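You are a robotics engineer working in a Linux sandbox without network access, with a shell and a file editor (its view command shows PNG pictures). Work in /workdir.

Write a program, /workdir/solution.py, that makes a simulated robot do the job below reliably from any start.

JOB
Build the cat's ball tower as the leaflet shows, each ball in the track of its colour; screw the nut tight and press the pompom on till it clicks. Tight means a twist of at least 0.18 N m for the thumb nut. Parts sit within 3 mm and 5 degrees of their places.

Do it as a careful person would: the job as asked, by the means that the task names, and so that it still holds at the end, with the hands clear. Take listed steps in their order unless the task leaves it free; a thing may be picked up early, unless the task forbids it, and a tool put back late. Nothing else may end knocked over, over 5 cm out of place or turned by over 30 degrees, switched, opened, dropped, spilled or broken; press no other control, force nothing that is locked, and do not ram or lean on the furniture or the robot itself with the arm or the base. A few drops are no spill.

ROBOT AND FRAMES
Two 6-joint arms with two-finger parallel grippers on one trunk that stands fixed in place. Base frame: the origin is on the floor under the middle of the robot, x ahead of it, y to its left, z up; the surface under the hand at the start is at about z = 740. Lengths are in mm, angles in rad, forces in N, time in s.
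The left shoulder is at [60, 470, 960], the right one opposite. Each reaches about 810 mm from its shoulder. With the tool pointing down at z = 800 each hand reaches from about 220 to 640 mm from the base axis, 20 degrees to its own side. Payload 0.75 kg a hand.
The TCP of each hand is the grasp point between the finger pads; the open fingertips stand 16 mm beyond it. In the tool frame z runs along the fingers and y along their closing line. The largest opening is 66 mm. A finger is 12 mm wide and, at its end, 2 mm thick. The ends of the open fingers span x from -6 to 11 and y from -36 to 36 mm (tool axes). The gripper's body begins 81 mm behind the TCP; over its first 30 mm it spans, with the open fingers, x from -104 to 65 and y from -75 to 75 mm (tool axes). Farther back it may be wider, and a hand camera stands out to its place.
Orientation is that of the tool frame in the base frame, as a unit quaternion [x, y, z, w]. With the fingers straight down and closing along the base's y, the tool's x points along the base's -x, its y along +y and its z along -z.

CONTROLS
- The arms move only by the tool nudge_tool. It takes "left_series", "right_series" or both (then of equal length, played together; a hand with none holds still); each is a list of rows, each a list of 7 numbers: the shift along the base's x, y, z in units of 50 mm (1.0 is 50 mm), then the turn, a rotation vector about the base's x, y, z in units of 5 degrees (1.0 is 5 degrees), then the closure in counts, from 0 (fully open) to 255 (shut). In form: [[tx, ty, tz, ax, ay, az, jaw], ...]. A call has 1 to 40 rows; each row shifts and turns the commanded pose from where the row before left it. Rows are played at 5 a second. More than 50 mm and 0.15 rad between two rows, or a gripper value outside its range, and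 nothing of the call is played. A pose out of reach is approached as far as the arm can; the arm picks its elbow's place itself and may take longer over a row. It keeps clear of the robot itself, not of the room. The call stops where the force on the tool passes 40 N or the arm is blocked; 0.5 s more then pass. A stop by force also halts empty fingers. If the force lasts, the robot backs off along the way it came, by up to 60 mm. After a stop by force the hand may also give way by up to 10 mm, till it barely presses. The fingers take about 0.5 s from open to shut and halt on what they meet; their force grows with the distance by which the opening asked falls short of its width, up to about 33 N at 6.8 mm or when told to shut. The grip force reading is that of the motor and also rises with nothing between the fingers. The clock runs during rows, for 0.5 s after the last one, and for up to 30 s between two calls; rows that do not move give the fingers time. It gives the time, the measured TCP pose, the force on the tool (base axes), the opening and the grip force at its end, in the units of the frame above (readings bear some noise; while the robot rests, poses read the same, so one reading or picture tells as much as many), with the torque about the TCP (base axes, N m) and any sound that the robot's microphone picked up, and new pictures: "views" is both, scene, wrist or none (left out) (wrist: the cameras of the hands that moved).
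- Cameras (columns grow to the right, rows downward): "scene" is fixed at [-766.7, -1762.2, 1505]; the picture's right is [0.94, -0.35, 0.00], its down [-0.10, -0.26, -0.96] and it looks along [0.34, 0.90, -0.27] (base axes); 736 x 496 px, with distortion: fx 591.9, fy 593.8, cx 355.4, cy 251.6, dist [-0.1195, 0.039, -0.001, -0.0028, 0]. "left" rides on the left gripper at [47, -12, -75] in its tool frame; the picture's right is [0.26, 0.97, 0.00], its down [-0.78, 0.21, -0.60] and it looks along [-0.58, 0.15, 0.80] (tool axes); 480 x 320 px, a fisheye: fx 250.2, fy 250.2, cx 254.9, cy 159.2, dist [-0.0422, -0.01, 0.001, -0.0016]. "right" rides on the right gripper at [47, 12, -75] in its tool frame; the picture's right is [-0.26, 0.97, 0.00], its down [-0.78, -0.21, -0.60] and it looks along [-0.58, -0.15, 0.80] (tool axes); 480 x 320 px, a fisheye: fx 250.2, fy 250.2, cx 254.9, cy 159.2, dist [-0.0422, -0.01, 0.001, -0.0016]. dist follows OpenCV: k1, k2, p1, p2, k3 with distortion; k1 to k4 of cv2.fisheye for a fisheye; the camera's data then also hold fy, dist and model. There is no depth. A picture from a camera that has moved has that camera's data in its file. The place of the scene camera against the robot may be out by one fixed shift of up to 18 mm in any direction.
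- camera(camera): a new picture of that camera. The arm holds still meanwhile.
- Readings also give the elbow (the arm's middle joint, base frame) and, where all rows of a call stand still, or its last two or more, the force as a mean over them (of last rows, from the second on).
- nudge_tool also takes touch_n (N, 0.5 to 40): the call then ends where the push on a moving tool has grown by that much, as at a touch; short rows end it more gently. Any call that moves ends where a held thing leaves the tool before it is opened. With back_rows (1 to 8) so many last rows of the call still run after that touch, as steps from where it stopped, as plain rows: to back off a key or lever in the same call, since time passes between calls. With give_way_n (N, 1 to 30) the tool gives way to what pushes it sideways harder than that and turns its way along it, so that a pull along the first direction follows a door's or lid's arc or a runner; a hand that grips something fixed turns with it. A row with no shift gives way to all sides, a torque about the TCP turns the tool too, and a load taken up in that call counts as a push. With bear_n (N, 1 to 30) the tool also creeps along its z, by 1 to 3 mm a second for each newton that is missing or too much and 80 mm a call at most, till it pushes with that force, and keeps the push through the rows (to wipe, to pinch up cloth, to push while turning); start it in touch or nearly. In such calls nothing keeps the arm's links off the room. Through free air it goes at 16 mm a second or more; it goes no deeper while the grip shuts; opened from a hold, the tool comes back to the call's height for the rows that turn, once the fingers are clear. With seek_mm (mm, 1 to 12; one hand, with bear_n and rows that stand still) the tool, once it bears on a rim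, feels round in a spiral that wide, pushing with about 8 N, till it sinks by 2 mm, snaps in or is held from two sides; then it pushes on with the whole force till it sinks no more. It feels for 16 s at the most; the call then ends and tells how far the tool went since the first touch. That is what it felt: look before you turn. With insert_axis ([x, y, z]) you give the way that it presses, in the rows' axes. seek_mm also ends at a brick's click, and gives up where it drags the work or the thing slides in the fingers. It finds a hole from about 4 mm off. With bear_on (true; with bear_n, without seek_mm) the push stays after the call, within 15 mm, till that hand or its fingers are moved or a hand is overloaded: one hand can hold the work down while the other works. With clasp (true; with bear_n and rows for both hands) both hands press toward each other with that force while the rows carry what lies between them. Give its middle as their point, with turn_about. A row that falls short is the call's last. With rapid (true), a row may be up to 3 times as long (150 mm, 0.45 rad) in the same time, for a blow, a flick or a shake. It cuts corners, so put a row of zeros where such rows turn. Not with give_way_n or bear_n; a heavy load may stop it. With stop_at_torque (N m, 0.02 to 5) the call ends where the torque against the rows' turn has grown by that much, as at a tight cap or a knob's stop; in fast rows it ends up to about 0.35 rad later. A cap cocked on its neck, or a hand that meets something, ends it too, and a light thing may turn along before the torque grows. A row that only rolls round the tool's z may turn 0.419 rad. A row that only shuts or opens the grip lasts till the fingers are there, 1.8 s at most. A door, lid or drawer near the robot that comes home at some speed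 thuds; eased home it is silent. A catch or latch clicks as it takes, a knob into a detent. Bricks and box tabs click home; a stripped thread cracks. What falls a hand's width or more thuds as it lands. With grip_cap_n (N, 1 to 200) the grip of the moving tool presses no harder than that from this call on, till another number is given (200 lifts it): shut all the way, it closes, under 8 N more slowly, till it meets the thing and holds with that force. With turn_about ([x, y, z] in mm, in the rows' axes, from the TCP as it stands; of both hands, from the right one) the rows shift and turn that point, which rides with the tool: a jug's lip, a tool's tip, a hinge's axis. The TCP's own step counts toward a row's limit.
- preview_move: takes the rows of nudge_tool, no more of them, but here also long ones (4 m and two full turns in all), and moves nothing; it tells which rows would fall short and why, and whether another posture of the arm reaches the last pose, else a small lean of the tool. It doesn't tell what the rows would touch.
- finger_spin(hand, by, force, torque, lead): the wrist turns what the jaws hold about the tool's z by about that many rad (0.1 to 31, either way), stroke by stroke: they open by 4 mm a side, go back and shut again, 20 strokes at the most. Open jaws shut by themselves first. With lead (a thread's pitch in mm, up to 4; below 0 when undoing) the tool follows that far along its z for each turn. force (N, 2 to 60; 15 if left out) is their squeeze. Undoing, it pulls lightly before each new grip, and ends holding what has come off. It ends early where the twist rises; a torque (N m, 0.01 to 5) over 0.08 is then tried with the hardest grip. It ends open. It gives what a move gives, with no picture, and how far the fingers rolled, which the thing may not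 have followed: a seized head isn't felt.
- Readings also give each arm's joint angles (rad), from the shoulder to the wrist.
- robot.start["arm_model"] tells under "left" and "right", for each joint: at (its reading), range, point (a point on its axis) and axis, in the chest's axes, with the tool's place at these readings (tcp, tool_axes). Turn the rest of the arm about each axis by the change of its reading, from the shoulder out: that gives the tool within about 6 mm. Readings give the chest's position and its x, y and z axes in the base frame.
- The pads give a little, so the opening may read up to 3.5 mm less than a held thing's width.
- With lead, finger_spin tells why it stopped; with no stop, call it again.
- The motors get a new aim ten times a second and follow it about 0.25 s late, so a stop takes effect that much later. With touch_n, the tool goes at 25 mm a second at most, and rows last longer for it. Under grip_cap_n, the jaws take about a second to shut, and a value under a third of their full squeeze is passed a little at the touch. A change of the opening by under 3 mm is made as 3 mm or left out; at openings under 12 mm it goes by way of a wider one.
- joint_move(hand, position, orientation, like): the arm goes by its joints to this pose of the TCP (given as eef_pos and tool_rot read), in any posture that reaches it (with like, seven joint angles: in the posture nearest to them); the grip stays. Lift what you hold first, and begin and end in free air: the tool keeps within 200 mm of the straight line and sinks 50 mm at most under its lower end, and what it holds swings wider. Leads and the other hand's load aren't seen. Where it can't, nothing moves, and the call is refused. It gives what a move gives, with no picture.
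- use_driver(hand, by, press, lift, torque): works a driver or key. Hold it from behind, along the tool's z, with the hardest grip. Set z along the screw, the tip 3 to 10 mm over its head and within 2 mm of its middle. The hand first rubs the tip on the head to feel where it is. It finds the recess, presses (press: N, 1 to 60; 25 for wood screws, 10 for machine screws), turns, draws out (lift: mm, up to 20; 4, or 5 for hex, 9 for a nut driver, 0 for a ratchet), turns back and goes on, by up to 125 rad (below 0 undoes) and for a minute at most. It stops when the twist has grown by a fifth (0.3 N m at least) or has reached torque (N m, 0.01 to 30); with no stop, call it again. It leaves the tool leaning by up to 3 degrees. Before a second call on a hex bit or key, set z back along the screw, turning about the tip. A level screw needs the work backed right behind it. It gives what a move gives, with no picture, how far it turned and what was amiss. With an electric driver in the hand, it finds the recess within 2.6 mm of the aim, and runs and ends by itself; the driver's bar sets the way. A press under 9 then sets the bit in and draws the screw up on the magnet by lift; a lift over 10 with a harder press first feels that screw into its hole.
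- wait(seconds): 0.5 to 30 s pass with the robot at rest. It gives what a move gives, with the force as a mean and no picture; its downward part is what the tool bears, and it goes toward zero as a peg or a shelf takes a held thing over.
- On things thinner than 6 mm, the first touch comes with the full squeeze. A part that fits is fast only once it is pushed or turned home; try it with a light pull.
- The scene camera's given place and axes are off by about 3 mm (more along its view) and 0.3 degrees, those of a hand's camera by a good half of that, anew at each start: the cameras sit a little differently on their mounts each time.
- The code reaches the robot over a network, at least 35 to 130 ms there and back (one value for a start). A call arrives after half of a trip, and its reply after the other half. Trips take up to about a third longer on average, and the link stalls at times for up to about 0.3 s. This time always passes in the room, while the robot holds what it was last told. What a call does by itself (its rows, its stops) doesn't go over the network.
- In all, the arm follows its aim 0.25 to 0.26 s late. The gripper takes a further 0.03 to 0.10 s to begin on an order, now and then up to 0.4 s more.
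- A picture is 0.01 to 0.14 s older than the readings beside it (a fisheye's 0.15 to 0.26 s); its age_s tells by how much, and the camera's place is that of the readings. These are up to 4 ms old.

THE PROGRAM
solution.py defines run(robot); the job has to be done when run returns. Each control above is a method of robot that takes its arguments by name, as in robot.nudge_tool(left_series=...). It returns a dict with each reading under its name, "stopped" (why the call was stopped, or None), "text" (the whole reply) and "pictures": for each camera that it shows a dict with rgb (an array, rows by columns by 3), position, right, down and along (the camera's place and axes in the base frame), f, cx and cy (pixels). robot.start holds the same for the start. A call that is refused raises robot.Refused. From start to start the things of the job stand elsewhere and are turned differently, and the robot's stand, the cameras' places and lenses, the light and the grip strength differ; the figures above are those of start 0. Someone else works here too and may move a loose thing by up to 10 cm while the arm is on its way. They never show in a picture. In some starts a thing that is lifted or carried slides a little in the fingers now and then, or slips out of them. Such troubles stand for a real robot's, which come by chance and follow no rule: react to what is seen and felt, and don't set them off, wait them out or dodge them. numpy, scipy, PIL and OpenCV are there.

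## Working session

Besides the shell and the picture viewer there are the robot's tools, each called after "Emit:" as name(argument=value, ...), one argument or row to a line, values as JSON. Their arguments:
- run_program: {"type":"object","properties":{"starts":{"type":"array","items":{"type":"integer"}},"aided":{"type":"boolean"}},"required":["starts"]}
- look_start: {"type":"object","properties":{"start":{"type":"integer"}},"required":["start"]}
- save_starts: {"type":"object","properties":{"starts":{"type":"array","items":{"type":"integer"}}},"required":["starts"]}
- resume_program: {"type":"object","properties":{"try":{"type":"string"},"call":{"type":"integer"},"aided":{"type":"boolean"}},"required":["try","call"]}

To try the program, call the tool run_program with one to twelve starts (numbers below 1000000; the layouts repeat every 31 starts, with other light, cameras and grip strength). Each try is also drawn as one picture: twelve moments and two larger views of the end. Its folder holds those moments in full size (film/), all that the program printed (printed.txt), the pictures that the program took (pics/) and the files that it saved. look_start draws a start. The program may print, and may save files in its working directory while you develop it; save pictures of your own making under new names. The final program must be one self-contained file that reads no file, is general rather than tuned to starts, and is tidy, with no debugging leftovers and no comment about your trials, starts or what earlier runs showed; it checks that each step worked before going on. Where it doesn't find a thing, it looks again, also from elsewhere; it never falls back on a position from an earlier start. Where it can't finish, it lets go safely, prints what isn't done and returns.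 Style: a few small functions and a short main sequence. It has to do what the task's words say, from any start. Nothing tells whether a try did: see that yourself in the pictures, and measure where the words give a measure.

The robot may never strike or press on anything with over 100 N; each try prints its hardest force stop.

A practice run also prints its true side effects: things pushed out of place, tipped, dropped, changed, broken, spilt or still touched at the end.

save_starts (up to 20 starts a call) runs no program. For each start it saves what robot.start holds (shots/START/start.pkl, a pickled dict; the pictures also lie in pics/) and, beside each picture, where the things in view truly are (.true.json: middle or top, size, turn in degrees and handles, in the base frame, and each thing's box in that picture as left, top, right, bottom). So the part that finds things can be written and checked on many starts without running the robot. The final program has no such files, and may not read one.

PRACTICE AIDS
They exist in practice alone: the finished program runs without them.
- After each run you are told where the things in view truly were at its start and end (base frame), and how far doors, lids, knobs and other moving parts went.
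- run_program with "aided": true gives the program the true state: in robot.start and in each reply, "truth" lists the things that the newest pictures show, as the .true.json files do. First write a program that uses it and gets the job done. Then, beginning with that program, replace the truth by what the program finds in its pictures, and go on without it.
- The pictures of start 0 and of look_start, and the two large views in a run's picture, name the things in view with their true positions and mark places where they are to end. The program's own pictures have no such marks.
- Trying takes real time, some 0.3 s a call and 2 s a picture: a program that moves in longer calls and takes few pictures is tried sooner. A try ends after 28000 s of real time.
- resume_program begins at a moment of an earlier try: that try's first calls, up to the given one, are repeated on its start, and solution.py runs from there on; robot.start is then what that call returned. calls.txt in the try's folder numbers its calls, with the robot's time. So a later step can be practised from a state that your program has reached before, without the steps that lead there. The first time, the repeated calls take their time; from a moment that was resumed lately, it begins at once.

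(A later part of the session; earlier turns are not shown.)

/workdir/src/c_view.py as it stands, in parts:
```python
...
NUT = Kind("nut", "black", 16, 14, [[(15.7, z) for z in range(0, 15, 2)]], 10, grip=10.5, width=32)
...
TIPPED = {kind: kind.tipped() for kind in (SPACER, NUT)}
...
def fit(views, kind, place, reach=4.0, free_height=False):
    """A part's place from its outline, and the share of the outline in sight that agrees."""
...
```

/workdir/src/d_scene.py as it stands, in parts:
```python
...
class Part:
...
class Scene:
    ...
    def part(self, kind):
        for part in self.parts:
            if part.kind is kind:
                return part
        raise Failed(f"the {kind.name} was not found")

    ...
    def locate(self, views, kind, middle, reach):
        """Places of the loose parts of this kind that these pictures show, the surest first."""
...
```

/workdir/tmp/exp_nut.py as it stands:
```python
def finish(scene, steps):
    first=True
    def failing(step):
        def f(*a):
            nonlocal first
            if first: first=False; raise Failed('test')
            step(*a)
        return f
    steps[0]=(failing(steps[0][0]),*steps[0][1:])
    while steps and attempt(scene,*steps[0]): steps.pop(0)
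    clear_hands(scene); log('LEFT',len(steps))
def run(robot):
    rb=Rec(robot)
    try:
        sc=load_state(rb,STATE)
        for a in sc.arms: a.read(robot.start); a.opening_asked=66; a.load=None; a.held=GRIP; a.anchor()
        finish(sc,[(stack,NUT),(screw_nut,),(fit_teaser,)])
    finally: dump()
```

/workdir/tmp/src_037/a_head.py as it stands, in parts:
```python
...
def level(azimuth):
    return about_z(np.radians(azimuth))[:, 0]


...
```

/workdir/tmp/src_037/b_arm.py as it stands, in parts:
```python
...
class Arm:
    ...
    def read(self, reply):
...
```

```bash
cd /workdir; cat src/e_steps.py
```

```text
# ---------------------------------------------------------------- handling parts

# At this tilt the hand clears both the post and the table.
LEANING = 44
TILTS = [LEANING, 47, 41]
REACH = 675  # from the shoulder, as far as an arm follows its aim well at the post's top


def sight_part(scene, arm, part, reach):
    """Corrects a part's place from a new picture."""
    views = [arm.look()]
    place, share = fit(views, part.kind, part.place, 4)
    if share < 0.7 or apart(place, part.place) > 4:
        found = scene.locate(views, part.kind, part.place, reach)
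        if not found and (share < 0.4 or apart(place, part.place) > 4):
            scene.missed.append(part)
            raise Failed(f"the {part.kind.name} is no longer where it was")
        place = found[0] if found else place
    log('  sight', part.kind.name, place - part.place, round(share, 2))
    part.place = place


def hover(scene, arm, place, obstacles):
    """Brings the open hand over a place, for a close look."""
    above = place + 100 * UP
    options = stances(arm, above, [36, LEANING, 20, 54], FULL_OPENING, obstacles, 0)
    scene.give_way_to(arm)
    arm.opening_asked = FULL_OPENING
    arm.travel(above, options[0].axes if options else arm.facing(above, 20, 54))


def find_tower(scene, view):
    """The tower's place from its topmost disc, and the share of that disc's rim that agrees."""
    count = sum(kind in DISCS for kind in scene.stack)
    if scene.stack[-1] is SPACER and scene.shows_in_place(view, DISCS[count]):
        count += 1
    rim, last = DISCS[count - 1].rim(), at_height(scene.base, scene.foot(2 * count - 2))
    guesses = [last] + [place for _, place in spot([view], rim, last, 130)[:1]]
    fits = [fit([view], rim, guess, reach) for guess, reach in zip(guesses, (8, 16))]
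    place, share = max(fits, key=lambda fitted: fitted[1])
    log('  tower', rim.name, round(place[2]), (place - scene.base)[:2], round(share, 2))
    return at_height(place, TABLE), share


def sight_tower(scene, view):
    """Corrects the tower's place from a picture."""
    place, share = find_tower(scene, view)
    if share < 0.45:
        raise Failed("the tower is not seen where it was")
    scene.base, before = place, scene.base
    if apart(place, before) > 20:
        raise Failed("the tower has been moved")


def check_tower(scene, arm):
    """Makes sure, looking past the held part, that the tower is still there."""
    place, share = find_tower(scene, arm.look())
    log('  check_tower', arm.load[0].kind.name, round(share, 2), round(apart(place, scene.base), 1))
    if share < 0.2 or apart(place, scene.base) > 16:
        raise Failed("the tower has been moved")


def visit_tower(scene, arm, axes):
    scene.give_way_to(arm)
    arm.opening_asked = FULL_OPENING
    arm.travel(at_height(scene.base, TRAVEL), axes)
    view = arm.look()
    sight_tower(scene, view)
    return view


def holds(arm, kind, within=None):
    return abs(arm.opening + 1.5 - kind.width) < (within or (8 if kind is CAP else 3.5))


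def check_grip(arm, kind, within=None):
    if not holds(arm, kind, within):
        raise Failed(f"the {kind.name} is not in the fingers")


def grip(arm, kind, foot):
    arm.set_opening(0)
    log('  closed', arm.opening)
    check_grip(arm, kind, None if kind in (CAP, POMPOM) else 2)
    tcp, axes = arm.tool()
    arm.held = axes.T @ (foot - tcp) * [1, 0, 1]


def sight_held(arm, kind, axes):
    """Corrects where a part sits in the fingers. Returns these tool axes, tilted to keep it upright if it has swung."""
    view = arm.look()
    check_grip(arm, kind)
    foot, now = arm.pose()
    guesses = (0, 9, -9, 18, -18) if len(kind.edges) > 1 else ()
    share, swing = max((fit_swing(view, kind, foot, guess) for guess in guesses), default=(0, 0))
    view.swing = swing if share > 0.7 and abs(swing) > 4.5 else 0.0
    tilted, middle = about_y(np.radians(view.swing)), arm.tool()[0] + now @ GRIP
    place, agreed = fit([view], kind, foot)
    log('  held', kind.name, 'swing %.1f (%.2f)' % (swing, share), now.T @ (place - foot), round(agreed, 2), arm.opening, 'SWUNG' * bool(view.swing))
    held = GRIP + (now @ tilted).T @ ((place if agreed > 0.6 else foot) - middle)
    # The fingers centre the part, so what is seen across them is an error of the camera's place.
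    arm.errors[10] -= held[1]
    arm.held = held * [1, 0, 1]
    return axes @ tilted


def release(arm, opening):
    arm.held, arm.load = GRIP, None
    arm.set_opening(opening)


def take(scene, arm, part, axes, short=0):
    """Closes in on a part, looking at it on the way, and grips it."""
    kind, lift = part.kind, part.kind.grip * UP - short * axes[:, 2]
    scene.give_way_to(arm)
    arm.opening_asked = FULL_OPENING
    arm.travel(part.place + lift + 70 * UP, axes)
    for rise, reach in ((25, 20), (3, 12)):
        sight_part(scene, arm, part, reach)
        arm.opening_asked = kind.opening
        if not arm.sink(part.place + lift + rise * UP, axes, step=rise + 9, within=4):
            raise Failed(f"the hand met something on its way to the {kind.name}")
    arm.settle(part.place + lift, axes, 1.2)
    sight_part(scene, arm, part, 8)
    log('  at grip', arm.pose()[0] - part.place - lift, arm.force)
    grip(arm, kind, part.place)
    if kind not in (POMPOM, *LYING):
        sight_held(arm, kind, axes)
    arm.load = part, axes, arm.held
    scene.parts.remove(part)


def carry(scene, arm, point, axes, height=TABLE + 42):
    """Carries the held part to a point, rising no sooner and no higher than the things on the way require."""
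    kind, obstacles, poses = arm.load[0].kind, scene.obstacles(), [arm.pose()]
    hand = hand_points(arm.opening) - arm.held
    load = solid(0 * UP, TEASER + 12 if kind in (CAP, POMPOM) else kind.radius, kind.height)
    way, z = arm.sweep(point, axes), max(height, poses[0][0][2])
    for step, (here, here_axes) in enumerate(way):
        # The arm trails its aim and may sag, so it rises early and with room to spare.
        ahead = [at_height(p, -20) + np.vstack([hand @ a.T, load]) for p, a in (way + way[-1:])[step + 1:step + 3]]
        while z < TRAVEL and crowding(obstacles, np.vstack(ahead) + z * UP, 12):
            z += 4
        poses += [(at_height(here, z), here_axes)] * (2 if z > poses[-1][0][2] + 20 else 1)
    path = [q for start, end in zip(poses, poses[1:] + [(point, axes)]) for q in arm.line(start, end, 30)]
    log('  carry', len(path), [round(p[0][2] - TABLE) for p in poses[1::2]], all(map(arm.can_aim, path)))
    if all(map(arm.can_aim, path)):
        arm.follow(path)
    else:
        arm.travel(point, axes, POST_TOP + 30)
    check_grip(arm, kind, 9)


def put_down(scene, arm, place, axes):
    part, _, arm.held = arm.load
    carry(scene, arm, place + 25 * UP, axes)
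    arm.sink(place + 6 * UP, axes)
    arm.sink(place - UP, axes)
    log('  put', arm.pose()[0] - place, arm.force)
    part.place = at_height(arm.pose()[0], TABLE)
    scene.parts.append(part)
    release(arm, part.kind.opening)
    arm.go(arm.pose()[0] + 45 * UP, axes)


def set_aside(scene, part, places):
    """Moves a part to the nearest of these places that a hand can take it to."""
    lift, opening, obstacles = part.kind.grip * UP, part.kind.opening, scene.obstacles([part])
    places = places[np.argsort(np.linalg.norm(places - part.place, axis=1))]
    arms = sorted(scene.arms, key=lambda arm: apart(arm.shoulder, part.place))
    for limit, arm in product((0.6, 3, np.inf), arms):
        starts = stances(arm, part.place + lift, [LEANING], opening, obstacles, 70)
        for start, place in product(starts[:1], places[:300:3]):
            ends = stances(arm, place + lift, [LEANING], opening, obstacles, 70, OFFSETS[start.sign])
            if ends and ends[0].cost < limit:
                log('aside', part.kind.name, arm.side, place, start.cost, start.tilt, ends[0].cost)
                take(scene, arm, part, start.axes)
                put_down(scene, arm, place, ends[0].axes)
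                return
    raise Failed(f"no place to set the {part.kind.name} aside was found")


# ---------------------------------------------------------------- rings that have tumbled

def roll(scene, part, ways):
    """Picks a ring up and puts it down turned, and returns the turn. A way is the hand's bearing and its two tilts."""
    kind, obstacles, plans = part.kind, scene.obstacles([part]), []
    places = sorted(scene.free_places(40, obstacles), key=lambda place: apart(place, part.place))[:200:10]
    for arm, (heading, first, last) in product(scene.arms, ways):
        offsets = heading - arm.outward(part.place) + np.array([0, 8, -8])
        starts = stances(arm, part.place + kind.grip * UP, [first], kind.opening, obstacles, 70, offsets)
        for start, place in product(starts[:1], places):
            ends = stances(arm, place + kind.width / 2 * UP, [last], kind.opening, obstacles, 70, OFFSETS[start.sign])
            plans += [(start.cost + end.cost + apart(place, part.place) / 200, arm, start.axes, place, end.axes)
                      for end in ends[:1]]
    if not plans:
        raise Failed(f"the {kind.name} cannot be turned")
    _, arm, at_part, place, at_end = min(plans, key=lambda plan: plan[0])
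    log('roll', _, arm.side, [(round(bearing(a[:, 0])), round(np.degrees(np.arcsin(a[2, 0])))) for a in (at_part, at_end)], place)
    take(scene, arm, part, at_part)
    arm.load = part, at_part, arm.held + (kind.height * at_part[2] - kind.width * at_end[2]) / 2
    put_down(scene, arm, place, at_end)
    return at_end @ at_part.T


def stand_up(scene, views, kind):
    """Looks closely at what may be a ring on its side, and tips it back on to a face. Tells whether there was one."""
    suspects = [Part(TIPPED[kind], place) for place in scene.locate(views, TIPPED[kind], scene.base, 700)
                if fit(views, kind, place, 5)[1] < 0.7 and seen_through(views, place + 36 * AROUND[None]).mean() > 0.3]
    for part in suspects[:3]:
        arm = min(scene.arms, key=lambda arm: apart(arm.shoulder, part.place))
        hover(scene, arm, part.place, scene.obstacles())
        close = [arm.look()]
        part.place = silhouette(close, part.kind, part.place)[0]
        _, sides, angle = cv2.minAreaRect(painted(close, part.kind, part.place))
        log('suspect', part.place, sides, angle)
        arm.go(at_height(arm.pose()[0], TRAVEL), step=30)
        if kind.height - 4 < min(sides) < kind.width - 5 < max(sides) < kind.width + 9:
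            axis = angle + 90 * (sides[0] > sides[1])
            tops = [top for top in (axis, axis + 180) if level(top) @ scene.nut_top >= 0]
            scene.enter(part)
            roll(scene, part, [(top, -6, LEANING) for top in tops] + [(top + 180, LEANING, -6) for top in tops])
            return True
    return False


def check_nut(scene, arm):
    """Makes sure that the held nut's countersunk face is down. If not, lays the nut on its side to be stood up."""
    view, (part, axes, _) = arm.look(), arm.load
    middle = fit([view], NUT, arm.pose()[0])[0] + NUT.height * UP
    hole, lip, face = view.sample(view.value, middle + np.multiply.outer([3.2, 4.9, 7], AROUND))[0]
    log('  lip', np.median(np.abs(face - lip)) / np.median(face - hole), np.median(face - hole))
    if np.median(np.abs(face - lip)) > 0.33 * max(np.median(face - hole), 0.1):
        put_down(scene, arm, part.place, axes)
        scene.nut_top = roll(scene, part, [(heading, LEANING, -41) for heading in range(0, 360, 45)]) @ -UP
        raise Failed("the nut lay upside down")


# ---------------------------------------------------------------- moving the tower

def slide_base(scene, place):
    """Slides the tower, which is too heavy to lift, by the lowest free stretch of its post."""
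    arm, height = scene.right, (scene.top() + 28 - TABLE) * UP
    options = stances(arm, scene.base + height, [LEANING], 34, scene.obstacles(tower=False), TRAVEL - TABLE - height[2])
    options = [stance for stance in options if arm.reaches(at_height(place, TRAVEL), stance.axes)]
    if not options:
        raise Failed("the base is out of reach")
    axes, pull = options[0].axes, 4 * UP
    visit_tower(scene, arm, axes)
    arm.opening_asked = 34
    arm.go(scene.base + height, axes)
    arm.settle(scene.base + height, axes, 1.2)
    grip(arm, POST, scene.base)
    while apart(arm.pose()[0], place) > 4 and np.linalg.norm(pull) < 25:
        here = at_height(arm.pose()[0], TABLE)
        goal = here + 6 * unit(place - here)
        arm.push(goal, axes, pull, rest=1)
        pull = pull + 0.3 * (goal - arm.pose()[0]) * [1, 1, 0]
        log('  haul', arm.pose()[0] - place, pull, arm.force, arm.opening)
    arm.push(arm.pose()[0], axes, 0 * UP)
    scene.base = at_height(arm.pose()[0], TABLE)
    release(arm, 40)
    arm.go(at_height(scene.base, TRAVEL), axes)
    visit_tower(scene, arm, axes)


def shortfall(scene, place):
    """By how much a place for the tower is too far out for the farther arm."""
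    return max(apart(place, arm.shoulder) for arm in scene.arms) - REACH


def in_the_way(scene, place, points, radius):
    """Which parts of this radius, standing at these points, the base would meet on its way to a place."""
    way = np.linspace(scene.base, place, 5)[1:, None]
    return np.linalg.norm(way - points, axis=2).min(0) < BASE.radius + radius


def room(part):
    """The radius that a part needs beside the base, fingers included."""
    return max(part.kind.radius + 7, 37)


def place_tower(scene):
    """Brings the tower within easy reach of both arms. Sets aside the small parts that are in the way."""
    if shortfall(scene, scene.base) <= (10 if scene.stack[1:] else 0) or scene.top() > SHOULDER - 30:
        return
    small = [part for part in scene.parts if part.kind in (SPACER, ROOF, NUT)]
    spots = {part: scene.free_places(part.kind.radius + 5, scene.obstacles([part])) for part in small}

    def to_clear(place):
        return {part: spots[part][~in_the_way(scene, place, spots[part], room(part) + 9)]
                for part in small if in_the_way(scene, place, part.place, room(part))}

    def cost(place):
        moves = [np.linalg.norm(free - part.place, axis=1).min(initial=1e4) for part, free in to_clear(place).items()]
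        return max(shortfall(scene, place) + 12, 0) + apart(place, scene.base) / 20 + 12 * len(moves) + sum(moves) / 30

    places = scene.free_places(BASE.radius, scene.obstacles(small, tower=False), swept=True)
    place = min([scene.base, *places], key=cost)
    log('place tower', place - scene.base, shortfall(scene, scene.base), shortfall(scene, place), [p.kind.name for p in to_clear(place)])
    for part in sorted(to_clear(place), key=lambda part: -part.kind.radius):
        free = scene.free_places(part.kind.radius + 5, scene.obstacles([part]))
        set_aside(scene, part, free[~in_the_way(scene, place, free, room(part) + 9)])
    if place is not scene.base:
        slide_base(scene, place)


# ---------------------------------------------------------------- stacking

def plan_stacking(scene, kind):
    """The part, arm and tool axes (at the part, at the post) that suit best."""
    plans, seat, opening = [], at_height(scene.base, scene.top() + kind.grip), kind.opening
    for part in [part for part in scene.parts if part.kind is kind]:
        near_part, near_post = scene.obstacles([part]), scene.obstacles([part], tower=False)
        for arm, sign in product(scene.arms, (1, -1)):
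            for start in stances(arm, part.place + kind.grip * UP, TILTS, opening, near_part, 70, OFFSETS[sign])[:1]:
                for end in stances(arm, seat, [start.tilt], opening, near_post, TRAVEL - seat[2], OFFSETS[sign])[:1]:
                    cost = start.cost + end.cost + apart(part.place, arm.shoulder) / 2000
                    plans.append((cost, part, arm, start.axes, end.axes))
    if not plans:
        raise Failed(f"no {kind.name} was found within reach")
    log(kind.name, [(round(float(p[0]), 2), p[2].side) for p in sorted(plans, key=lambda plan: plan[0])[:3]])
    return min(plans, key=lambda plan: plan[0])[1:]


def bring_over_post(scene, arm, kind, axes):
    """Carries the held part over the post's tip. Returns the tool axes that hold it upright there."""
    above, upright = at_height(scene.base, POST_TOP + 14), axes
    if kind in DISCS:
        point, near = min(arm.sweep(above, axes), key=lambda pose: abs(apart(pose[0], above) - kind.radius - 25))
        carry(scene, arm, at_height(point, above[2]), near, above[2])
        level_here = sight_held(arm, kind, near)
        upright = axes @ near.T @ level_here
        if not arm.reaches(above, upright) and not np.allclose(upright, axes):
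            raise Failed(f"the {kind.name} hangs askew")
        arm.go(arm.pose()[0], level_here)
    carry(scene, arm, above, upright)
    return sight_held(arm, kind, upright)


def thread(scene, arm, kind, axes, seat):
    """Slides the held part over the post's tip and shoulder.

    A blocked arm pushes outward, so the part is aimed a little inward, where that frees it.
    """
    for inward, aside in ((0.8, 0), (1.8, 0), (1.2, 1.8), (1.2, -1.8), (-1.2, 0)):
        axis = scene.base - about_z(np.radians(arm.outward(scene.base))) @ [inward, aside, 0]
        if arm.pose()[0][2] > POST_TOP - 6:
            arm.settle(at_height(axis, POST_TOP + 7), axes, 1.2)
            if apart(arm.pose()[0], axis) > 4:
                continue
        elif arm.pose()[0][2] < SHOULDER + 10:
            arm.go(at_height(axis, SHOULDER + 18), axes, step=5)
        if arm.sink(at_height(axis, max(SHOULDER - 12, seat + 3)), axes, step=12, within=3):
            return
        log('  STUCK', inward, aside, arm.pose()[0] - at_height(scene.base, 0), arm.force)
        check_grip(arm, kind)
        arm.go(arm.pose()[0] + 6 * UP, axes)
    raise Failed(f"the {kind.name} did not go over the post")


def lower_to_seat(scene, arm, kind, axes, seat):
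    """Lowers the held part along the post. Where it binds, the hand gives way to the side."""
    axis = scene.base
    for _ in range(4):
        arm.sink(at_height(axis, seat + 7), axes, within=3)
        arm.sink(at_height(axis, seat), axes)
        log('  seat', arm.pose()[0] - at_height(scene.base, seat), arm.force)
        check_grip(arm, kind)
        if arm.pose()[0][2] < seat + 4:
            return
        axis = at_height(arm.pose()[0] + 0.3 * arm.force, TABLE)
        arm.go(at_height(axis, arm.pose()[0][2] + 8), axes)
    if arm.pose()[0][2] > seat + 18:
        raise Failed(f"the {kind.name} stuck on the post")


def check_in_place(scene, arm, kind):
    if not scene.shows_in_place(arm.look(), kind):
        raise Failed(f"the {kind.name} is not seen in its place")


def stack(scene, kind):
    part, arm, at_part, at_post = plan_stacking(scene, kind)
    view = visit_tower(scene, arm, at_post)
    take(scene, arm, part, at_part)
    if kind is NUT:
        check_nut(scene, arm)
    upright = bring_over_post(scene, arm, kind, at_post)
    sight_tower(scene, view)
    if kind not in DISCS:
        check_tower(scene, arm)
    thread(scene, arm, kind, upright, scene.top())
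    # From here on the post holds the part upright, and the hand has to lean clear of it.
    arm.held = GRIP + at_post.T @ upright @ (arm.held - GRIP)
    lower_to_seat(scene, arm, kind, at_post, scene.top())
    release(arm, kind.width + 14)
    arm.go(at_height(scene.base, TRAVEL), at_post)
    check_in_place(scene, arm, kind)
    log('  truth', [(t['name'], t['centre'], t['tilt']) for t in arm.robot.truth or [] if apart(t['centre'], scene.base) < 14 and t['name'] in ('tower base', kind.name, 'tower ' + kind.name)])


def lay_ball(scene, kind):
    """Lays a ball in the near side of the topmost channel."""
    part, (radius, floor), lift, plans = scene.part(kind), scene.channel(), kind.grip * UP, []
    near_part, near_post = scene.obstacles([part]), scene.obstacles([part], tower=False)
    for arm, sign in product(scene.arms, (1, -1)):
        place = at_height(scene.base, floor + 2) - radius * level(arm.outward(scene.base) + 22 * sign)
        starts = stances(arm, part.place + lift, [20, 10, 0, 30, 40, 46], kind.opening, near_part, 70, OFFSETS[sign])
        ends = stances(arm, place + lift, [30, 38, 20], 42, near_post, 90, sign * np.array([25, 35, 15, 45]))
        if starts and ends:
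            cost = starts[0].cost + ends[0].cost + apart(part.place, arm.shoulder) / 1000
            plans.append((cost, arm, place, starts[0], ends[0]))
    if not plans:
        raise Failed(f"the {kind.name} is out of reach")
    _, arm, place, start, end = min(plans, key=lambda plan: plan[0])
    log(kind.name, arm.side, _, start.tilt, end.tilt)
    take(scene, arm, part, start.axes)
    # The ball turns with the hand, so it is steered by the point under its middle in the hand's last pose.
    arm.held = arm.held + kind.radius * (start.axes[2] - end.axes[2])
    carry(scene, arm, place + 30 * UP, end.axes)
    check_tower(scene, arm)
    arm.sink(place + 3 * UP, end.axes)
    arm.settle(place, end.axes, 1.5)
    log('  ball', arm.pose()[0] - place, arm.force, arm.opening)
    check_grip(arm, kind)
    release(arm, 42)
    arm.go(place + 90 * UP, end.axes)
    check_in_place(scene, arm, kind)
```

```bash
cd /workdir; cat src/f_finish.py src/g_main.py; cat dev/build.sh dev/final.py dev/sum.sh
```

```text
# ---------------------------------------------------------------- the nut

TIGHT = 0.3  # N m, as read: well over what is asked, and less than turns the tower
# The hand's sweep to either side and its tilt; the first pair that keeps the elbow well bent is used.
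WIDE_STROKES = [(50, 25), (50, 35), (50, 45), (40, 45), (30, 48)]
SHORT_STROKES = [(24, 15), (24, 22), (24, 29), (20, 36)]


def beside(arm, point, offset, tilt):
    """Tool axes with the camera underneath, which leaves the wrist free to roll either way."""
    return arm.facing(point, offset + 180, -tilt)


def swing(arm, point, tilt, start, end, **options):
    """Swings the leaning hand round the upright line through a point."""
    offsets = np.linspace(start, end, int(abs(end - start) / 5) + 2)[1:]
    arm.follow([arm.nearest(point, beside(arm, point, offset, tilt)) for offset in offsets], **options)


def feel_nut(scene, arm):
    """Corrects the tower's place across the fingers that hold the nut."""
    check_grip(arm, NUT, 1.8)
    point, axes = arm.pose()
    across = unit(axes[:, 1] * [1, 1, 0])
    scene.base = scene.base + across * (across @ (point - scene.base))


def nut_grip(scene):
    return at_height(scene.base, scene.foot(scene.stack.index(NUT)) + NUT.grip)


def stroke(scene, arm, sweep, tilt, steps):
    """Grips the nut, turns it clockwise and lets go. Returns the twist it took."""
    arm.settle(nut_grip(scene), beside(arm, scene.base, sweep, tilt), 1.0)
    arm.set_opening(0)
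    feel_nut(scene, arm)
    offsets = np.linspace(sweep, -sweep, steps + 1)
    for start, end in zip(offsets, offsets[1:]):
        swing(arm, nut_grip(scene), tilt, start, end, free=False, rest=0)
        scene.nut_turned += start - end
        twist = min(arm.torque[2], -arm.torque @ arm.tool()[1][:, 2] / np.cos(np.radians(tilt)))
        log('  turn', round(scene.nut_turned), round(end), (arm.pose()[0] - nut_grip(scene)).round(1), arm.force, arm.torque[2], round(twist, 2), arm.opening)
        feel_nut(scene, arm)
        if twist > TIGHT:
            break
    arm.set_opening(NUT.width + 14)
    swing(arm, nut_grip(scene), tilt, end, sweep)
    log('  truth', scene.base[:2], tr(arm, 'nut', 'base'))
    return twist


def screw_nut(scene):
    """Runs the nut down in wide strokes, and tightens it in short ones with the hand more upright."""
    arm = min(scene.arms, key=lambda arm: apart(arm.shoulder, scene.base))
    visit_tower(scene, arm, arm.facing(scene.base, 25, LEANING))
    for choices, steps, turns in ((WIDE_STROKES, 1, 5), (SHORT_STROKES, 4, 9)):
        for sweep, tilt in choices:
            if arm.joints(nut_grip(scene), beside(arm, scene.base, sweep, tilt))[2] > 1.05:
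                break
        axes = beside(arm, scene.base, sweep, tilt)
        log('screw', arm.side, sweep, tilt, apart(arm.shoulder, scene.base))
        arm.opening_asked = NUT.width + 18
        arm.travel(nut_grip(scene) + 20 * UP, axes, POST_TOP + 14)
        arm.sink(nut_grip(scene), axes, step=12)
        while scene.nut_turned < 360 * turns:
            if stroke(scene, arm, sweep, tilt, steps) > TIGHT and steps > 1:
                arm.go(at_height(scene.base, TRAVEL))
                return
    raise Failed("the nut does not get tight")


# ---------------------------------------------------------------- the teaser

# Ways to pinch the lying teaser: the end, how far short of its middle, the fingers' angles to the stalk, a cost.
PINCHES = [(CAP, 0, [0, 8, 16, 24, 156, 164, 172, 180], 0), (CAP, 10.5, [72, 80, 88, 95], 0.6),
           (POMPOM, 0, [0, 15, 30, 42, 138, 150, 165, 180], 0.8)]
SOCKET_RINGS = [(0.6, 360), (3, 60), (5.8, 30)]  # a radius, and the angle from one touch to the next


def sight_teaser(scene):
    """Looks at the teaser from close by. Returns its cap, its pompom and all else that is in the way."""
    arm, ends = scene.right, [scene.part(CAP), scene.part(POMPOM)]
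    obstacles = scene.obstacles(ends)
    hover(scene, arm, (ends[0].place + ends[1].place) / 2, obstacles)
    for part in ends:
        sight_part(scene, arm, part, 20)
    log('  teaser', ends[0].place, ends[1].place, apart(ends[0].place, ends[1].place), bearing(ends[1].place - ends[0].place), tr(arm, 'teaser'))
    return *ends, obstacles


def cap_stances(arm, place, heading, obstacles):
    """The ways to lean over a lying teaser and grip its cap, when it points along `heading`."""
    offset = heading + 180 - arm.outward(place)
    return stances(arm, place + CAP.grip * UP, [LEANING, 36, 28], CAP.opening, obstacles, 60, [offset])


def pinches(scene, arm, pointing, obstacles):
    """The ways to pinch the lying teaser, as (cost, end, stance, how far short), the best first."""
    found = []
    for kind, short, angles, cost in PINCHES:
        end = scene.part(kind)
        offsets = pointing - arm.outward(end.place) + np.outer([1, -1], angles).ravel()
        middle = end.place + kind.grip * UP
        for stance in stances(arm, middle, [30, LEANING, 15], kind.opening, obstacles, 45, offsets, short):
            skew = abs(stance.axes[:, 1] @ level(pointing + (90 if short else 0)))
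            found.append((stance.cost + cost + skew, end, stance, short))
    return sorted(found, key=lambda pinch: pinch[0])


def turn_teaser(scene, cap, pompom, obstacles):
    """Lays the teaser where and how its cap can be gripped for the post."""
    arm, pointing, plans = scene.right, bearing(pompom.place - cap.place), []
    places = sorted(scene.free_places(TEASER + 16, obstacles),
                    key=lambda place: apart(place, cap.place) / 4 + abs(apart(place, arm.shoulder) - 430))
    choices = product(pinches(scene, arm, pointing, obstacles)[:5], places[:240:8], (42, -42))
    for (cost, end, start, short), place, offset in choices:
        turn = about_z(np.radians(arm.outward(place) + 180 + offset - pointing))
        axes, cap_place = turn @ start.axes, place + turn @ (cap.place - end.place)
        ends = stances(arm, place + end.kind.grip * UP, [start.tilt], end.kind.opening, obstacles, 45,
                       [bearing(axes[:, 0]) - arm.outward(place)], short)
        grips = ends and cap_stances(arm, cap_place, arm.outward(place) + 180 + offset, obstacles)
        if grips:
            cost += ends[0].cost + grips[0].cost + apart(place, end.place) / 500
            plans.append((cost, end, start, short, place, turn))
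    if not plans or min(plan[0] for plan in plans) > 12:
        raise Failed("the teaser cannot be laid within reach")
    _, end, start, short, place, turn = min(plans, key=lambda plan: plan[0])
    other = pompom if end is cap else cap
    log('turn teaser', _, end.kind.name, short, start.cost, start.tilt, round(wrapped(bearing(start.axes[:, 0]) - pointing)), place, bearing(turn[:, 0]))
    take(scene, arm, end, start.axes, short)
    scene.parts.remove(other)
    other.place = place + turn @ (other.place - end.place)
    put_down(scene, arm, place, turn @ start.axes)
    scene.parts.append(other)


def take_teaser(scene):
    """Grips the teaser's cap. Returns the tilt at which the hand then holds it upright."""
    arm = scene.right
    for _ in range(3):
        cap, pompom, obstacles = sight_teaser(scene)
        options = cap_stances(arm, cap.place, bearing(pompom.place - cap.place), obstacles)
        log('  options', [(round(o.cost, 2), o.tilt) for o in options])
        if options and options[0].cost < 2:
            take(scene, arm, cap, options[0].axes)
            scene.parts.remove(pompom)
            check_grip(arm, CAP, 2.5)
            axes = arm.tool()[1]
            along = axes.T @ unit(pompom.place + POMPOM.grip * UP - cap.place - CAP.grip * UP)
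            arm.held = (arm.held + axes.T @ (CAP.grip * UP) - CAP_LENGTH / 2 * along) * [1, 0, 1]
            return np.degrees(np.arctan2(-along[0], -along[2]))
        turn_teaser(scene, cap, pompom, obstacles)
    raise Failed("the teaser's cap cannot be gripped")


def upright_teaser(arm, tip, tilt):
    """Tool axes that hold the teaser upright over the post, with wrist and elbow well bent."""
    def ease(axes):
        q = arm.joints(tip, axes)
        return min(q[4], 0.6) + min(q[2], 1.2)
    return max((beside(arm, tip, offset, tilt) for offset in (0, 15, -15, 25, -25, 35, -35)), key=ease)


def rock(arm, axes, sideways):
    """Bears down on the held cap and leans on it to each side in turn. Returns the height at which it then rests."""
    leans = [sideways * level(azimuth) for azimuth in range(0, 405, 45)] + [0 * UP]
    arm.push(arm.pose()[0] - 3 * UP, axes, *(np.array(leans) - 6 * UP))
    log('   rock', (arm.pose()[0][2] - POST_TOP).round(1), arm.force, arm.opening)
    check_grip(arm, CAP)
    return arm.pose()[0][2]


def touch_down(arm, point, axes):
    """Sets the held cap lightly on the post, and returns the height at which it comes to rest."""
    arm.go(at_height(arm.pose()[0], POST_TOP + 10), axes)
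    arm.settle(at_height(point, POST_TOP + 8), axes, 0.7)
    for force in (2, 4, 6, 6):
        arm.push(at_height(point, arm.pose()[0][2] - 3), axes, -force * UP)
    log('  touch', (arm.pose()[0] - at_height(point, POST_TOP)).round(1), arm.force, arm.opening)
    return rock(arm, axes, 2.5)


def find_socket(scene, arm, axes):
    """Feels round for the socket's mouth, where the cap rests a little deeper, and rocks it on to the post's tip."""
    inward = arm.outward(scene.base) + 180
    rim = touch_down(arm, scene.base + 7.5 * level(inward - 90), axes)
    for shift in [radius * level(inward + angle) for radius, step in SOCKET_RINGS for angle in range(0, 360, step)]:
        height = touch_down(arm, scene.base + shift, axes)
        rim = max(rim, height)
        for _ in range(4):
            if 0.7 < rim - height < 5:
                height = rock(arm, axes, 5)
        if rim - height >= 5:
            log('  socket', shift)
            return
    raise Failed("the cap's socket was not found")


def fit_teaser(scene):
    arm = scene.right
    if scene.clicked:
        return
    visit_tower(scene, arm, arm.facing(scene.base, 25, LEANING))
    tilt = take_teaser(scene)
    axes = upright_teaser(arm, at_height(scene.base, POST_TOP), tilt)
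    arm.travel(at_height(scene.base, POST_TOP + 16), axes, POST_TOP + 40)
    check_grip(arm, CAP)
    log('  truth', tilt, arm.q, arm.pose()[0], scene.base, tr(arm, 'teaser', 'base'))
    find_socket(scene, arm, axes)
    seat, arm.sounds = arm.pose()[0], []
    for force in range(9, 34, 3):
        arm.push(at_height(seat, arm.pose()[0][2] - 1), axes, -force * UP)
        log('  press', force, (arm.pose()[0] - seat).round(1), arm.force, arm.opening, arm.sounds)
        scene.clicked = any("snap" in sound or "click" in sound for sound in arm.sounds)
        if scene.clicked or arm.force[2] > 30 or arm.pose()[0][2] < seat[2] - 7:
            break
    arm.push(arm.pose()[0], axes, 0 * UP)
    if not scene.clicked:
        raise Failed("the teaser did not click")
    release(arm, CAP.width + 20)
    arm.go(arm.pose()[0] - 100 * axes[:, 2], axes)
    arm.go(arm.pose()[0] + 30 * UP, axes)
    log('  truth', tr(arm, 'teaser', 'base', 'nut'))


# ---------------------------------------------------------------- the job

def clear_hand(scene, arm):
    """Lays back what a hand still holds, and takes it out of the way."""
    if arm.load and holds(arm, arm.load[0].kind, 9):
        put_down(scene, arm, arm.load[0].place, arm.load[1])
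    elif arm.opening_asked == 0:
        release(arm, min(arm.opening + 16, FULL_OPENING))
    arm.go(at_height(arm.pose()[0], max(arm.pose()[0][2], TRAVEL + 30)), step=25)
    arm.anchor()
    arm.park()


def clear_hands(scene):
    """Clears both hands, first the one that is farther from its resting place. Tells whether it could."""
    for arm in sorted(scene.arms, key=lambda arm: apart(arm.pose()[0], arm.home), reverse=True):
        for _ in range(4):
            try:
                clear_hand(scene, arm)
                break
            except (Failed, scene.refused) as trouble:
                print(f"While clearing the {arm.side} hand: {trouble}.")
                log('CLEAR', trouble)
        else:
            return False
    return True


def look_again(scene, kinds):
    """Finds the tower and maps the table anew. Tells whether the step's part is in its place after all."""
    views = [visit_tower(scene, scene.right, scene.right.facing(scene.base, offset, LEANING)) for offset in (25, -25)]
    scene.right.park()
    overview = scene.look_round()
    scene.map_table(overview)
    for kind in kinds:
        if any(scene.shows_in_place(view, kind) for view in views):
            return True
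        if kind in TIPPED and stand_up(scene, overview, kind):
            raise Failed(f"the {kind.name} had fallen on its side")
    return False


def attempt(scene, step, *kinds):
    """Carries out a step, and tells whether it worked. After a mishap it looks round and tries again."""
    for tries in range(8):
        try:
            if not tries or step is Scene.survey:
                step(scene, *kinds)
            elif not look_again(scene, kinds):
                place_tower(scene)
                step(scene, *kinds)
        except (Failed, scene.refused) as trouble:
            print(f"Mishap: {trouble}.")
            log('MISHAP', trouble)
            if not clear_hands(scene):
                break
        else:
            for kind in kinds:
                scene.add(kind)
            return True
    return False


def run(robot):
    steps = [(Scene.survey,), (place_tower,)]
    for ball_kind, cover in zip(BALLS, [*TRACKS, ROOF]):
        steps += [(stack, SPACER), (lay_ball, ball_kind), (stack, cover)]
    steps += [(stack, NUT), (screw_nut,), (fit_teaser,)]
    scene = Scene(robot)
    while steps and attempt(scene, *steps[0]):
        steps.pop(0)
        save_state(scene, {16: 'survey', 3: 'roof', 2: 'nut', 1: 'tight'}.get(len(steps)))
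    undone = [" ".join([step.__name__.replace("_", " "), *(kind.name for kind in kinds)]) for step, *kinds in steps]
    if not clear_hands(scene):
        undone.append("clear the hands")
    print("Not done: " + ", ".join(undone) + "." if undone else "The tower is built.")
    log('FAILED' if undone else 'DONE', *undone[:1])
#!/bin/bash
# dev build: src + recorder + experiment [state.pkl to embed as STATE]
cd /workdir; cat src/*.py dev/rec.py ${1:-tmp/exp.py} > solution.py
if [ -n "$2" ]; then python -c "
import sys,base64,zlib,pickle; b=open('$2','rb').read(); print('STATE=%r'%base64.b64encode(zlib.compress(b))); print('resume at call',pickle.loads(b)['n'],file=sys.stderr)" >> solution.py; fi
python -m py_compile solution.py
# writes the final solution.py: src without the development lines
import glob,re,ast
s=''.join(open(f).read() for f in sorted(glob.glob('/workdir/src/*.py')))
s=''.join(l for l in s.splitlines(True) if not re.match(r'\s*(log|save_state)\(',l))
s=re.sub(r'\n{4,}','\n\n\n',s); ast.parse(s)
assert not re.search(r'\blog\(|truth|\btr\(',s)
open('/workdir/solution.py','w').write(s); print(len(s.splitlines()),'lines; longest',max(map(len,s.splitlines())))
#!/bin/bash
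# short account of each run of a batch
for f in /workdir/runs/$1_start*/out.txt; do
echo "$(basename $(dirname $f)) stuck=$(grep -c STUCK $f) touches=$(grep -c '  touch' $f) swung=$(grep -c SWUNG $f) twist=$(grep '  turn ' $f | tail -1 | awk '{print $(NF-1)}') $(grep 'MISHAP\|CLEAR\|FAILED\|DONE' $f | cut -c1-70 | sed 's/MISHAP the//' | tr '\n' ';')"
done
```

```bash
cd /workdir; sed -i 's/> 0.33 \* max(np.median(face - hole), 0.1)/> 0.42 * max(np.median(face - hole), 0.1)/' src/e_steps.py; grep -n "0.42 \* max" src/e_steps.py; bash dev/build.sh tmp/exp_nut.py runs/037_start113/state_roof.pkl
```

```text
235:    if np.median(np.abs(face - lip)) > 0.42 * max(np.median(face - hole), 0.1):
resume at call 485
```

Emit:
resume_program(
  try="037_start113",
  call=507,
  aided=true,
)

```text
start 113: the program ran to its end; ended at 2384 s after 486 calls; force stops 0; side effects: none; picture: runs/039_start113/film.png
truly, at the start (base frame, mm): tower base middle [488.0, -83.0, 850.0], turned -90.0 degrees; blue ball middle [644.0, -498.0, 756.0], turned -178.0 degrees; tower spacer middle [308.0, 204.0, 751.0], turned -118.0 degrees; green track middle [500.0, 212.0, 750.0], turned -90.0 degrees; green ball middle [394.0, -519.0, 756.0], turned -2.0 degrees; tower spacer middle [489.0, 78.0, 751.0], turned 161.0 degrees; yellow track middle [525.0, -358.0, 750.0], turned -90.0 degrees; yellow ball middle [563.0, -221.0, 756.0], turned 91.0 degrees; tower spacer middle [558.0, 81.0, 751.0], turned 85.0 degrees; orange track middle [372.0, -258.0, 750.0], turned -90.0 degrees; orange ball middle [398.0, -406.0, 760.0], turned 136.0 degrees; tower spacer middle [341.0, -93.0, 751.0], turned 63.0 degrees; tower roof middle [346.0, 96.0, 749.0], turned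 -93.0 degrees; thumb nut middle [488.0, -490.0, 747.0], turned 11.0 degrees; pompom teaser middle [703.0, -389.0, 752.0], turned -22.0 degrees; ball stand middle [362.0, -421.0, 744.0], turned -80.0 degrees
truly, at the end (base frame, mm): tower base middle [467.0, -55.0, 850.0], turned -92.0 degrees; blue ball middle [389.0, -88.0, 766.0], turned -113.0 degrees; green track middle [468.0, -55.0, 799.0], turned -117.0 degrees; green ball middle [401.0, -83.0, 808.0], turned 89.0 degrees; yellow track middle [467.0, -55.0, 841.0], turned -63.0 degrees; yellow ball middle [410.0, -79.0, 850.0], turned 113.0 degrees; orange track middle [467.0, -55.0, 883.0], turned -84.0 degrees; orange ball middle [423.0, -76.0, 892.0], turned -154.0 degrees; tower roof middle [467.0, -55.0, 924.0], turned -95.0 degrees; thumb nut middle [467.0, -55.0, 940.0], turned 83.0 degrees; ball stand middle [362.0, -421.0, 744.0], turned -80.0 degrees; dental chew box middle [350.0, -578.0, 756.0], turned -6.0 degrees; puppy biscuit box middle [445.0, -613.0, 759.0], turned -86.0 degrees; kitten food can middle [345.0, -668.0, 759.0], turned -90.0 degrees; address label middle [575.0, -603.0, 815.0], turned -90.0 degrees; label feeder middle [601.0, -603.0, 777.0], turned -90.0 degrees
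Mishap: test.
Mishap: the nut had fallen on its side.
Mishap: the pompom is no longer where it was.
```

```bash
cd /workdir; grep -v "sink\|cand\|  turn \|truth" runs/039_start113/out.txt | cut -c1-200 | head -90
```

```text
MISHAP test
  tower roof 915 [ 0.85 -1.5 ] 0.84
  tower roof 915 [-0.52  0.32] 0.77
parts [('nut', array([ 489., -263.,  740.])), ('cap', array([ 676., -382.,  740.])), ('pompom', array([ 728., -404.,  740.])), ('stand', array([ 359., -422.,  740.]))] 46903
suspect [ 483.01 -256.98  740.  ] (32.81053161621094, 16.335920333862305) 86.82017517089844
roll 0.04289926461604551 right [(-3, 44), (2, -6)] [ 485.99 -254.84  740.  ]
  sight tipped nut [-0.24 -0.12  0.  ] 1
  sight tipped nut [-1.74  0.19  0.  ] 1
  sight tipped nut [-1.8   0.73  0.  ] 1
  at grip [ 1.52 -0.93 -0.22] [-0.9 -0.9  2. ]
  closed 30.7
  carry 13 [42, 42] True
  put [ 2.25 -2.79  2.51] [-0.6 -1.7 10.6]
MISHAP the nut had fallen on its side
  tower roof 915 [0.58 0.09] 0.82
  tower roof 915 [-0.33 -0.23] 0.88
parts [('nut', array([ 497., -251.,  740.])), ('cap', array([ 676., -383.,  740.])), ('pompom', array([ 728., -404.,  740.])), ('stand', array([ 359., -422.,  740.]))] 49446
suspect [ 543.98 -570.73  740.  ] (45.142906188964844, 21.050098419189453) 52.352378845214844
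suspect [ 543.74 -576.62  740.  ] (48.2196044921875, 26.1506290435791) 81.51105499267578
suspect [638.57 -45.88 740.  ] (46.0, 39.0) 90.0
nut [(0.27, 'right'), (0.31, 'right')]
  tower roof 915 [-0.93  0.36] 0.73
  sight nut [-0.15 -0.46  0.  ] 0.97
  sight nut [-0.27  0.18  0.  ] 0.94
  sight nut [ 0.24 -0.07  0.  ] 0.68
  at grip [ 0.83 -0.44  0.66] [-0.9 -1.4  0.4]
  closed 30.7
  held nut swing 0.0 (0.00) [ 0.34 -0.3   0.33] 0.67 30.7 
  lip 0.08169814 0.14002705
  carry 27 [42, 66, 102, 134, 142, 178, 222, 226, 246, 246, 246] True
  held nut swing 0.0 (0.00) [ 0.02 -0.07  0.02] 0.83 30.7 
  tower roof 915 [ 0.09 -0.33] 0.73
  tower roof 915 [ 0.41 -0.53] 0.77
  check_tower nut 0.77 0.7
  seat [ 0.68  0.06 -0.05] [4.7 4.2 2.4]
  tower roof 915 [ 0.71 -0.07] 0.84
screw right 50 35 580.743202610789
screw right 24 22 580.9627464164374
  tower roof 915 [-0.03 -1.22] 0.91
  sight cap [-1.75 -0.69  0.  ] 1
  sight pompom [-0.73 -0.73  0.  ] 1.0
  teaser [ 674.67 -383.24  740.  ] [ 727.43 -404.63  740.  ] 56.93149539873786 -22.066109427875638 [('pompom teaser', [703.0, -389.0, 752.0], -22.0, 91)]
  options []
turn teaser 1.3779470352163516 cap 0 0.1379620598237612 30 24 [ 523.04 -382.79  740.  ] -105.2578410874473
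  sight cap [ 0.39 -0.49  0.  ] 0.99
  sight cap [ 0.53 -0.19  0.  ] 1
  sight cap [-0.03  0.33  0.  ] 1
  at grip [ 0.8  -0.74  0.7 ] [ 0.5 -0.5 -1.3]
  closed 22.9
  carry 37 [54, 98, 98, 102, 102, 106, 106, 106, 106] True
  put [3.41 0.38 0.23] [-2.4 -1.   1.3]
  sight cap [3.02 3.55 0.  ] 1
MISHAP the pompom is no longer where it was
  tower roof 915 [0.06 0.07] 0.78
  tower roof 915 [-0.68  0.07] 0.85
parts [('cap', array([ 530., -379.,  740.])), ('pompom', array([ 512., -432.,  740.])), ('stand', array([ 359., -419.,  740.]))] 44142
  tower roof 915 [ 0.31 -0.18] 0.89
  sight cap [-1.   -0.38  0.  ] 1
  sight pompom [-0.94 -0.25  0.  ] 0.93
  teaser [ 529.24 -379.09  740.  ] [ 510.96 -432.74  740.  ] 56.677798275644534 -108.81422225499715 [('pompom teaser', [522.0, -403.0, 751.0], -23.0, 91)]
  options [(np.float64(0.25), 44), (np.float64(0.34), 36), (np.float64(0.5), 28)]
  sight cap [ 0.58 -0.64  0.  ] 1
  sight cap [ 0.02 -0.12  0.  ] 1
  sight cap [-0.32 -0.08  0.  ] 1
  at grip [-0.94  0.06 -0.37] [-0.7 -0.2  1. ]
  closed 22.7
  touch [ 0.2 -0.  -0.2] [-2.3 -2.1  8.7] 22.7
   rock -0.2 [-0.5 -1.8  9. ] 22.7
  touch [-0.6 -0.5 -0. ] [-1.3 -1.8  8.8] 22.7
   rock -1.2 [1.5 2.  8.3] 22.7
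   rock -7.5 [4.1 4.7 2.4] 22.7
  socket [-0.42 -0.43  0.  ]
  press 9 [ 0.3  0.3 -0.6] [5.6 3.3 5.8] 22.7 []
   #960 nudge_tool 2365.1 None ['heard: snap']
  press 12 [ 0.6  1.  -1.9] [ 1.1  0.9 13.1] 22.7 ['snap']
LEFT 0
```

View /workdir/runs/039_start113/film.png

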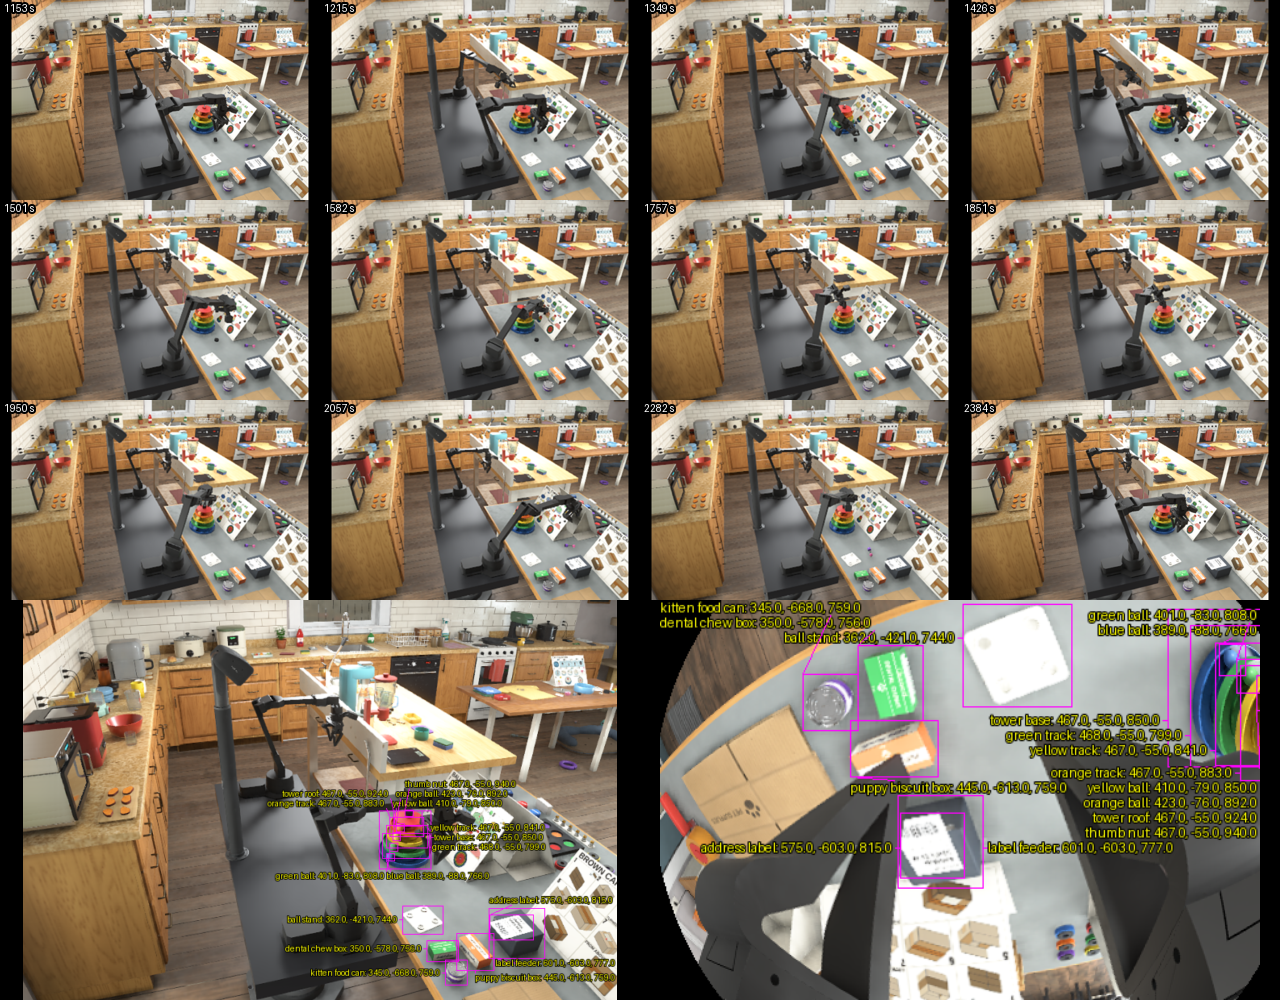

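```bash
cd /workdir; python - <<'E'
p='src/e_steps.py'; s=open(p).read()
old='''    suspects = [Part(TIPPED[kind], place) for place in scene.locate(views, TIPPED[kind], scene.base, 700)
'''
new='''    if any(part.kind is kind and fit(views, kind, part.place, 5)[1] > 0.7 for part in scene.parts):
        return False
    suspects = [Part(TIPPED[kind], place) for place in scene.locate(views, TIPPED[kind], scene.base, 700)
'''
assert old in s
open(p,'w').write(s.replace(old,new))
s=open('tmp/exp_nut.py').read()
s=s.replace("        finish(sc,[(stack,NUT),(screw_nut,),(fit_teaser,)])","        sc.nut_top=level(-3)\n        finish(sc,[(stack,NUT),(screw_nut,)])")
open('tmp/exp_nut2.py','w').write(s)
E
grep "cand nut" runs/039_start113/out.txt | head; bash dev/build.sh tmp/exp_nut2.py runs/037_start113/state_roof.pkl
```

```text
    cand nut 0.62 0.37 [ 489. -263.  740.]
    cand nut 0.47 0.31 [ 561. -563.  740.]
    cand nut 0.31 0.37 [644. -53. 740.]
    cand nut 0.9 0.99 [ 497. -251.  740.]
    cand nut 0.51 0.53 [ 563. -577.  740.]
    cand nut 0.3 0.28 [643. -39. 740.]
    cand nut 0.63 0.68 [ 497. -251.  740.]
resume at call 485
```

Emit:
resume_program(
  try="037_start113",
  call=507,
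  aided=true,
)

```text
start 113: the program ran to its end; ended at 2474 s after 513 calls; force stops 0; side effects: none; picture: runs/040_start113/film.png
truly, at the start (base frame, mm): tower base middle [488.0, -83.0, 850.0], turned -90.0 degrees; blue ball middle [644.0, -498.0, 756.0], turned -178.0 degrees; tower spacer middle [308.0, 204.0, 751.0], turned -118.0 degrees; green track middle [500.0, 212.0, 750.0], turned -90.0 degrees; green ball middle [394.0, -519.0, 756.0], turned -2.0 degrees; tower spacer middle [489.0, 78.0, 751.0], turned 161.0 degrees; yellow track middle [525.0, -358.0, 750.0], turned -90.0 degrees; yellow ball middle [563.0, -221.0, 756.0], turned 91.0 degrees; tower spacer middle [558.0, 81.0, 751.0], turned 85.0 degrees; orange track middle [372.0, -258.0, 750.0], turned -90.0 degrees; orange ball middle [398.0, -406.0, 760.0], turned 136.0 degrees; tower spacer middle [341.0, -93.0, 751.0], turned 63.0 degrees; tower roof middle [346.0, 96.0, 749.0], turned -93.0 degrees; thumb nut middle [488.0, -490.0, 747.0], turned 11.0 degrees; pompom teaser middle [703.0, -389.0, 752.0], turned -22.0 degrees; ball stand middle [362.0, -421.0, 744.0], turned -80.0 degrees
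truly, at the end (base frame, mm): tower base middle [467.0, -53.0, 850.0], turned -93.0 degrees; blue ball middle [388.0, -85.0, 766.0], turned -114.0 degrees; green track middle [468.0, -53.0, 799.0], turned -118.0 degrees; green ball middle [401.0, -79.0, 808.0], turned 88.0 degrees; yellow track middle [467.0, -53.0, 841.0], turned -64.0 degrees; yellow ball middle [410.0, -75.0, 850.0], turned 111.0 degrees; orange track middle [467.0, -53.0, 883.0], turned -85.0 degrees; orange ball middle [422.0, -71.0, 892.0], turned -154.0 degrees; tower roof middle [467.0, -53.0, 924.0], turned -96.0 degrees; thumb nut middle [467.0, -53.0, 940.0], turned 51.0 degrees; pompom teaser middle [703.0, -389.0, 752.0], turned -22.0 degrees; ball stand middle [362.0, -421.0, 744.0], turned -80.0 degrees; dental chew box middle [350.0, -578.0, 756.0], turned -6.0 degrees; puppy biscuit box middle [445.0, -613.0, 759.0], turned -86.0 degrees; kitten food can middle [345.0, -668.0, 759.0], turned -90.0 degrees; address label middle [575.0, -603.0, 815.0], turned -90.0 degrees
Mishap: test.
Mishap: the nut had fallen on its side.
Mishap: the nut lay upside down.
Mishap: the nut had fallen on its side.
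```

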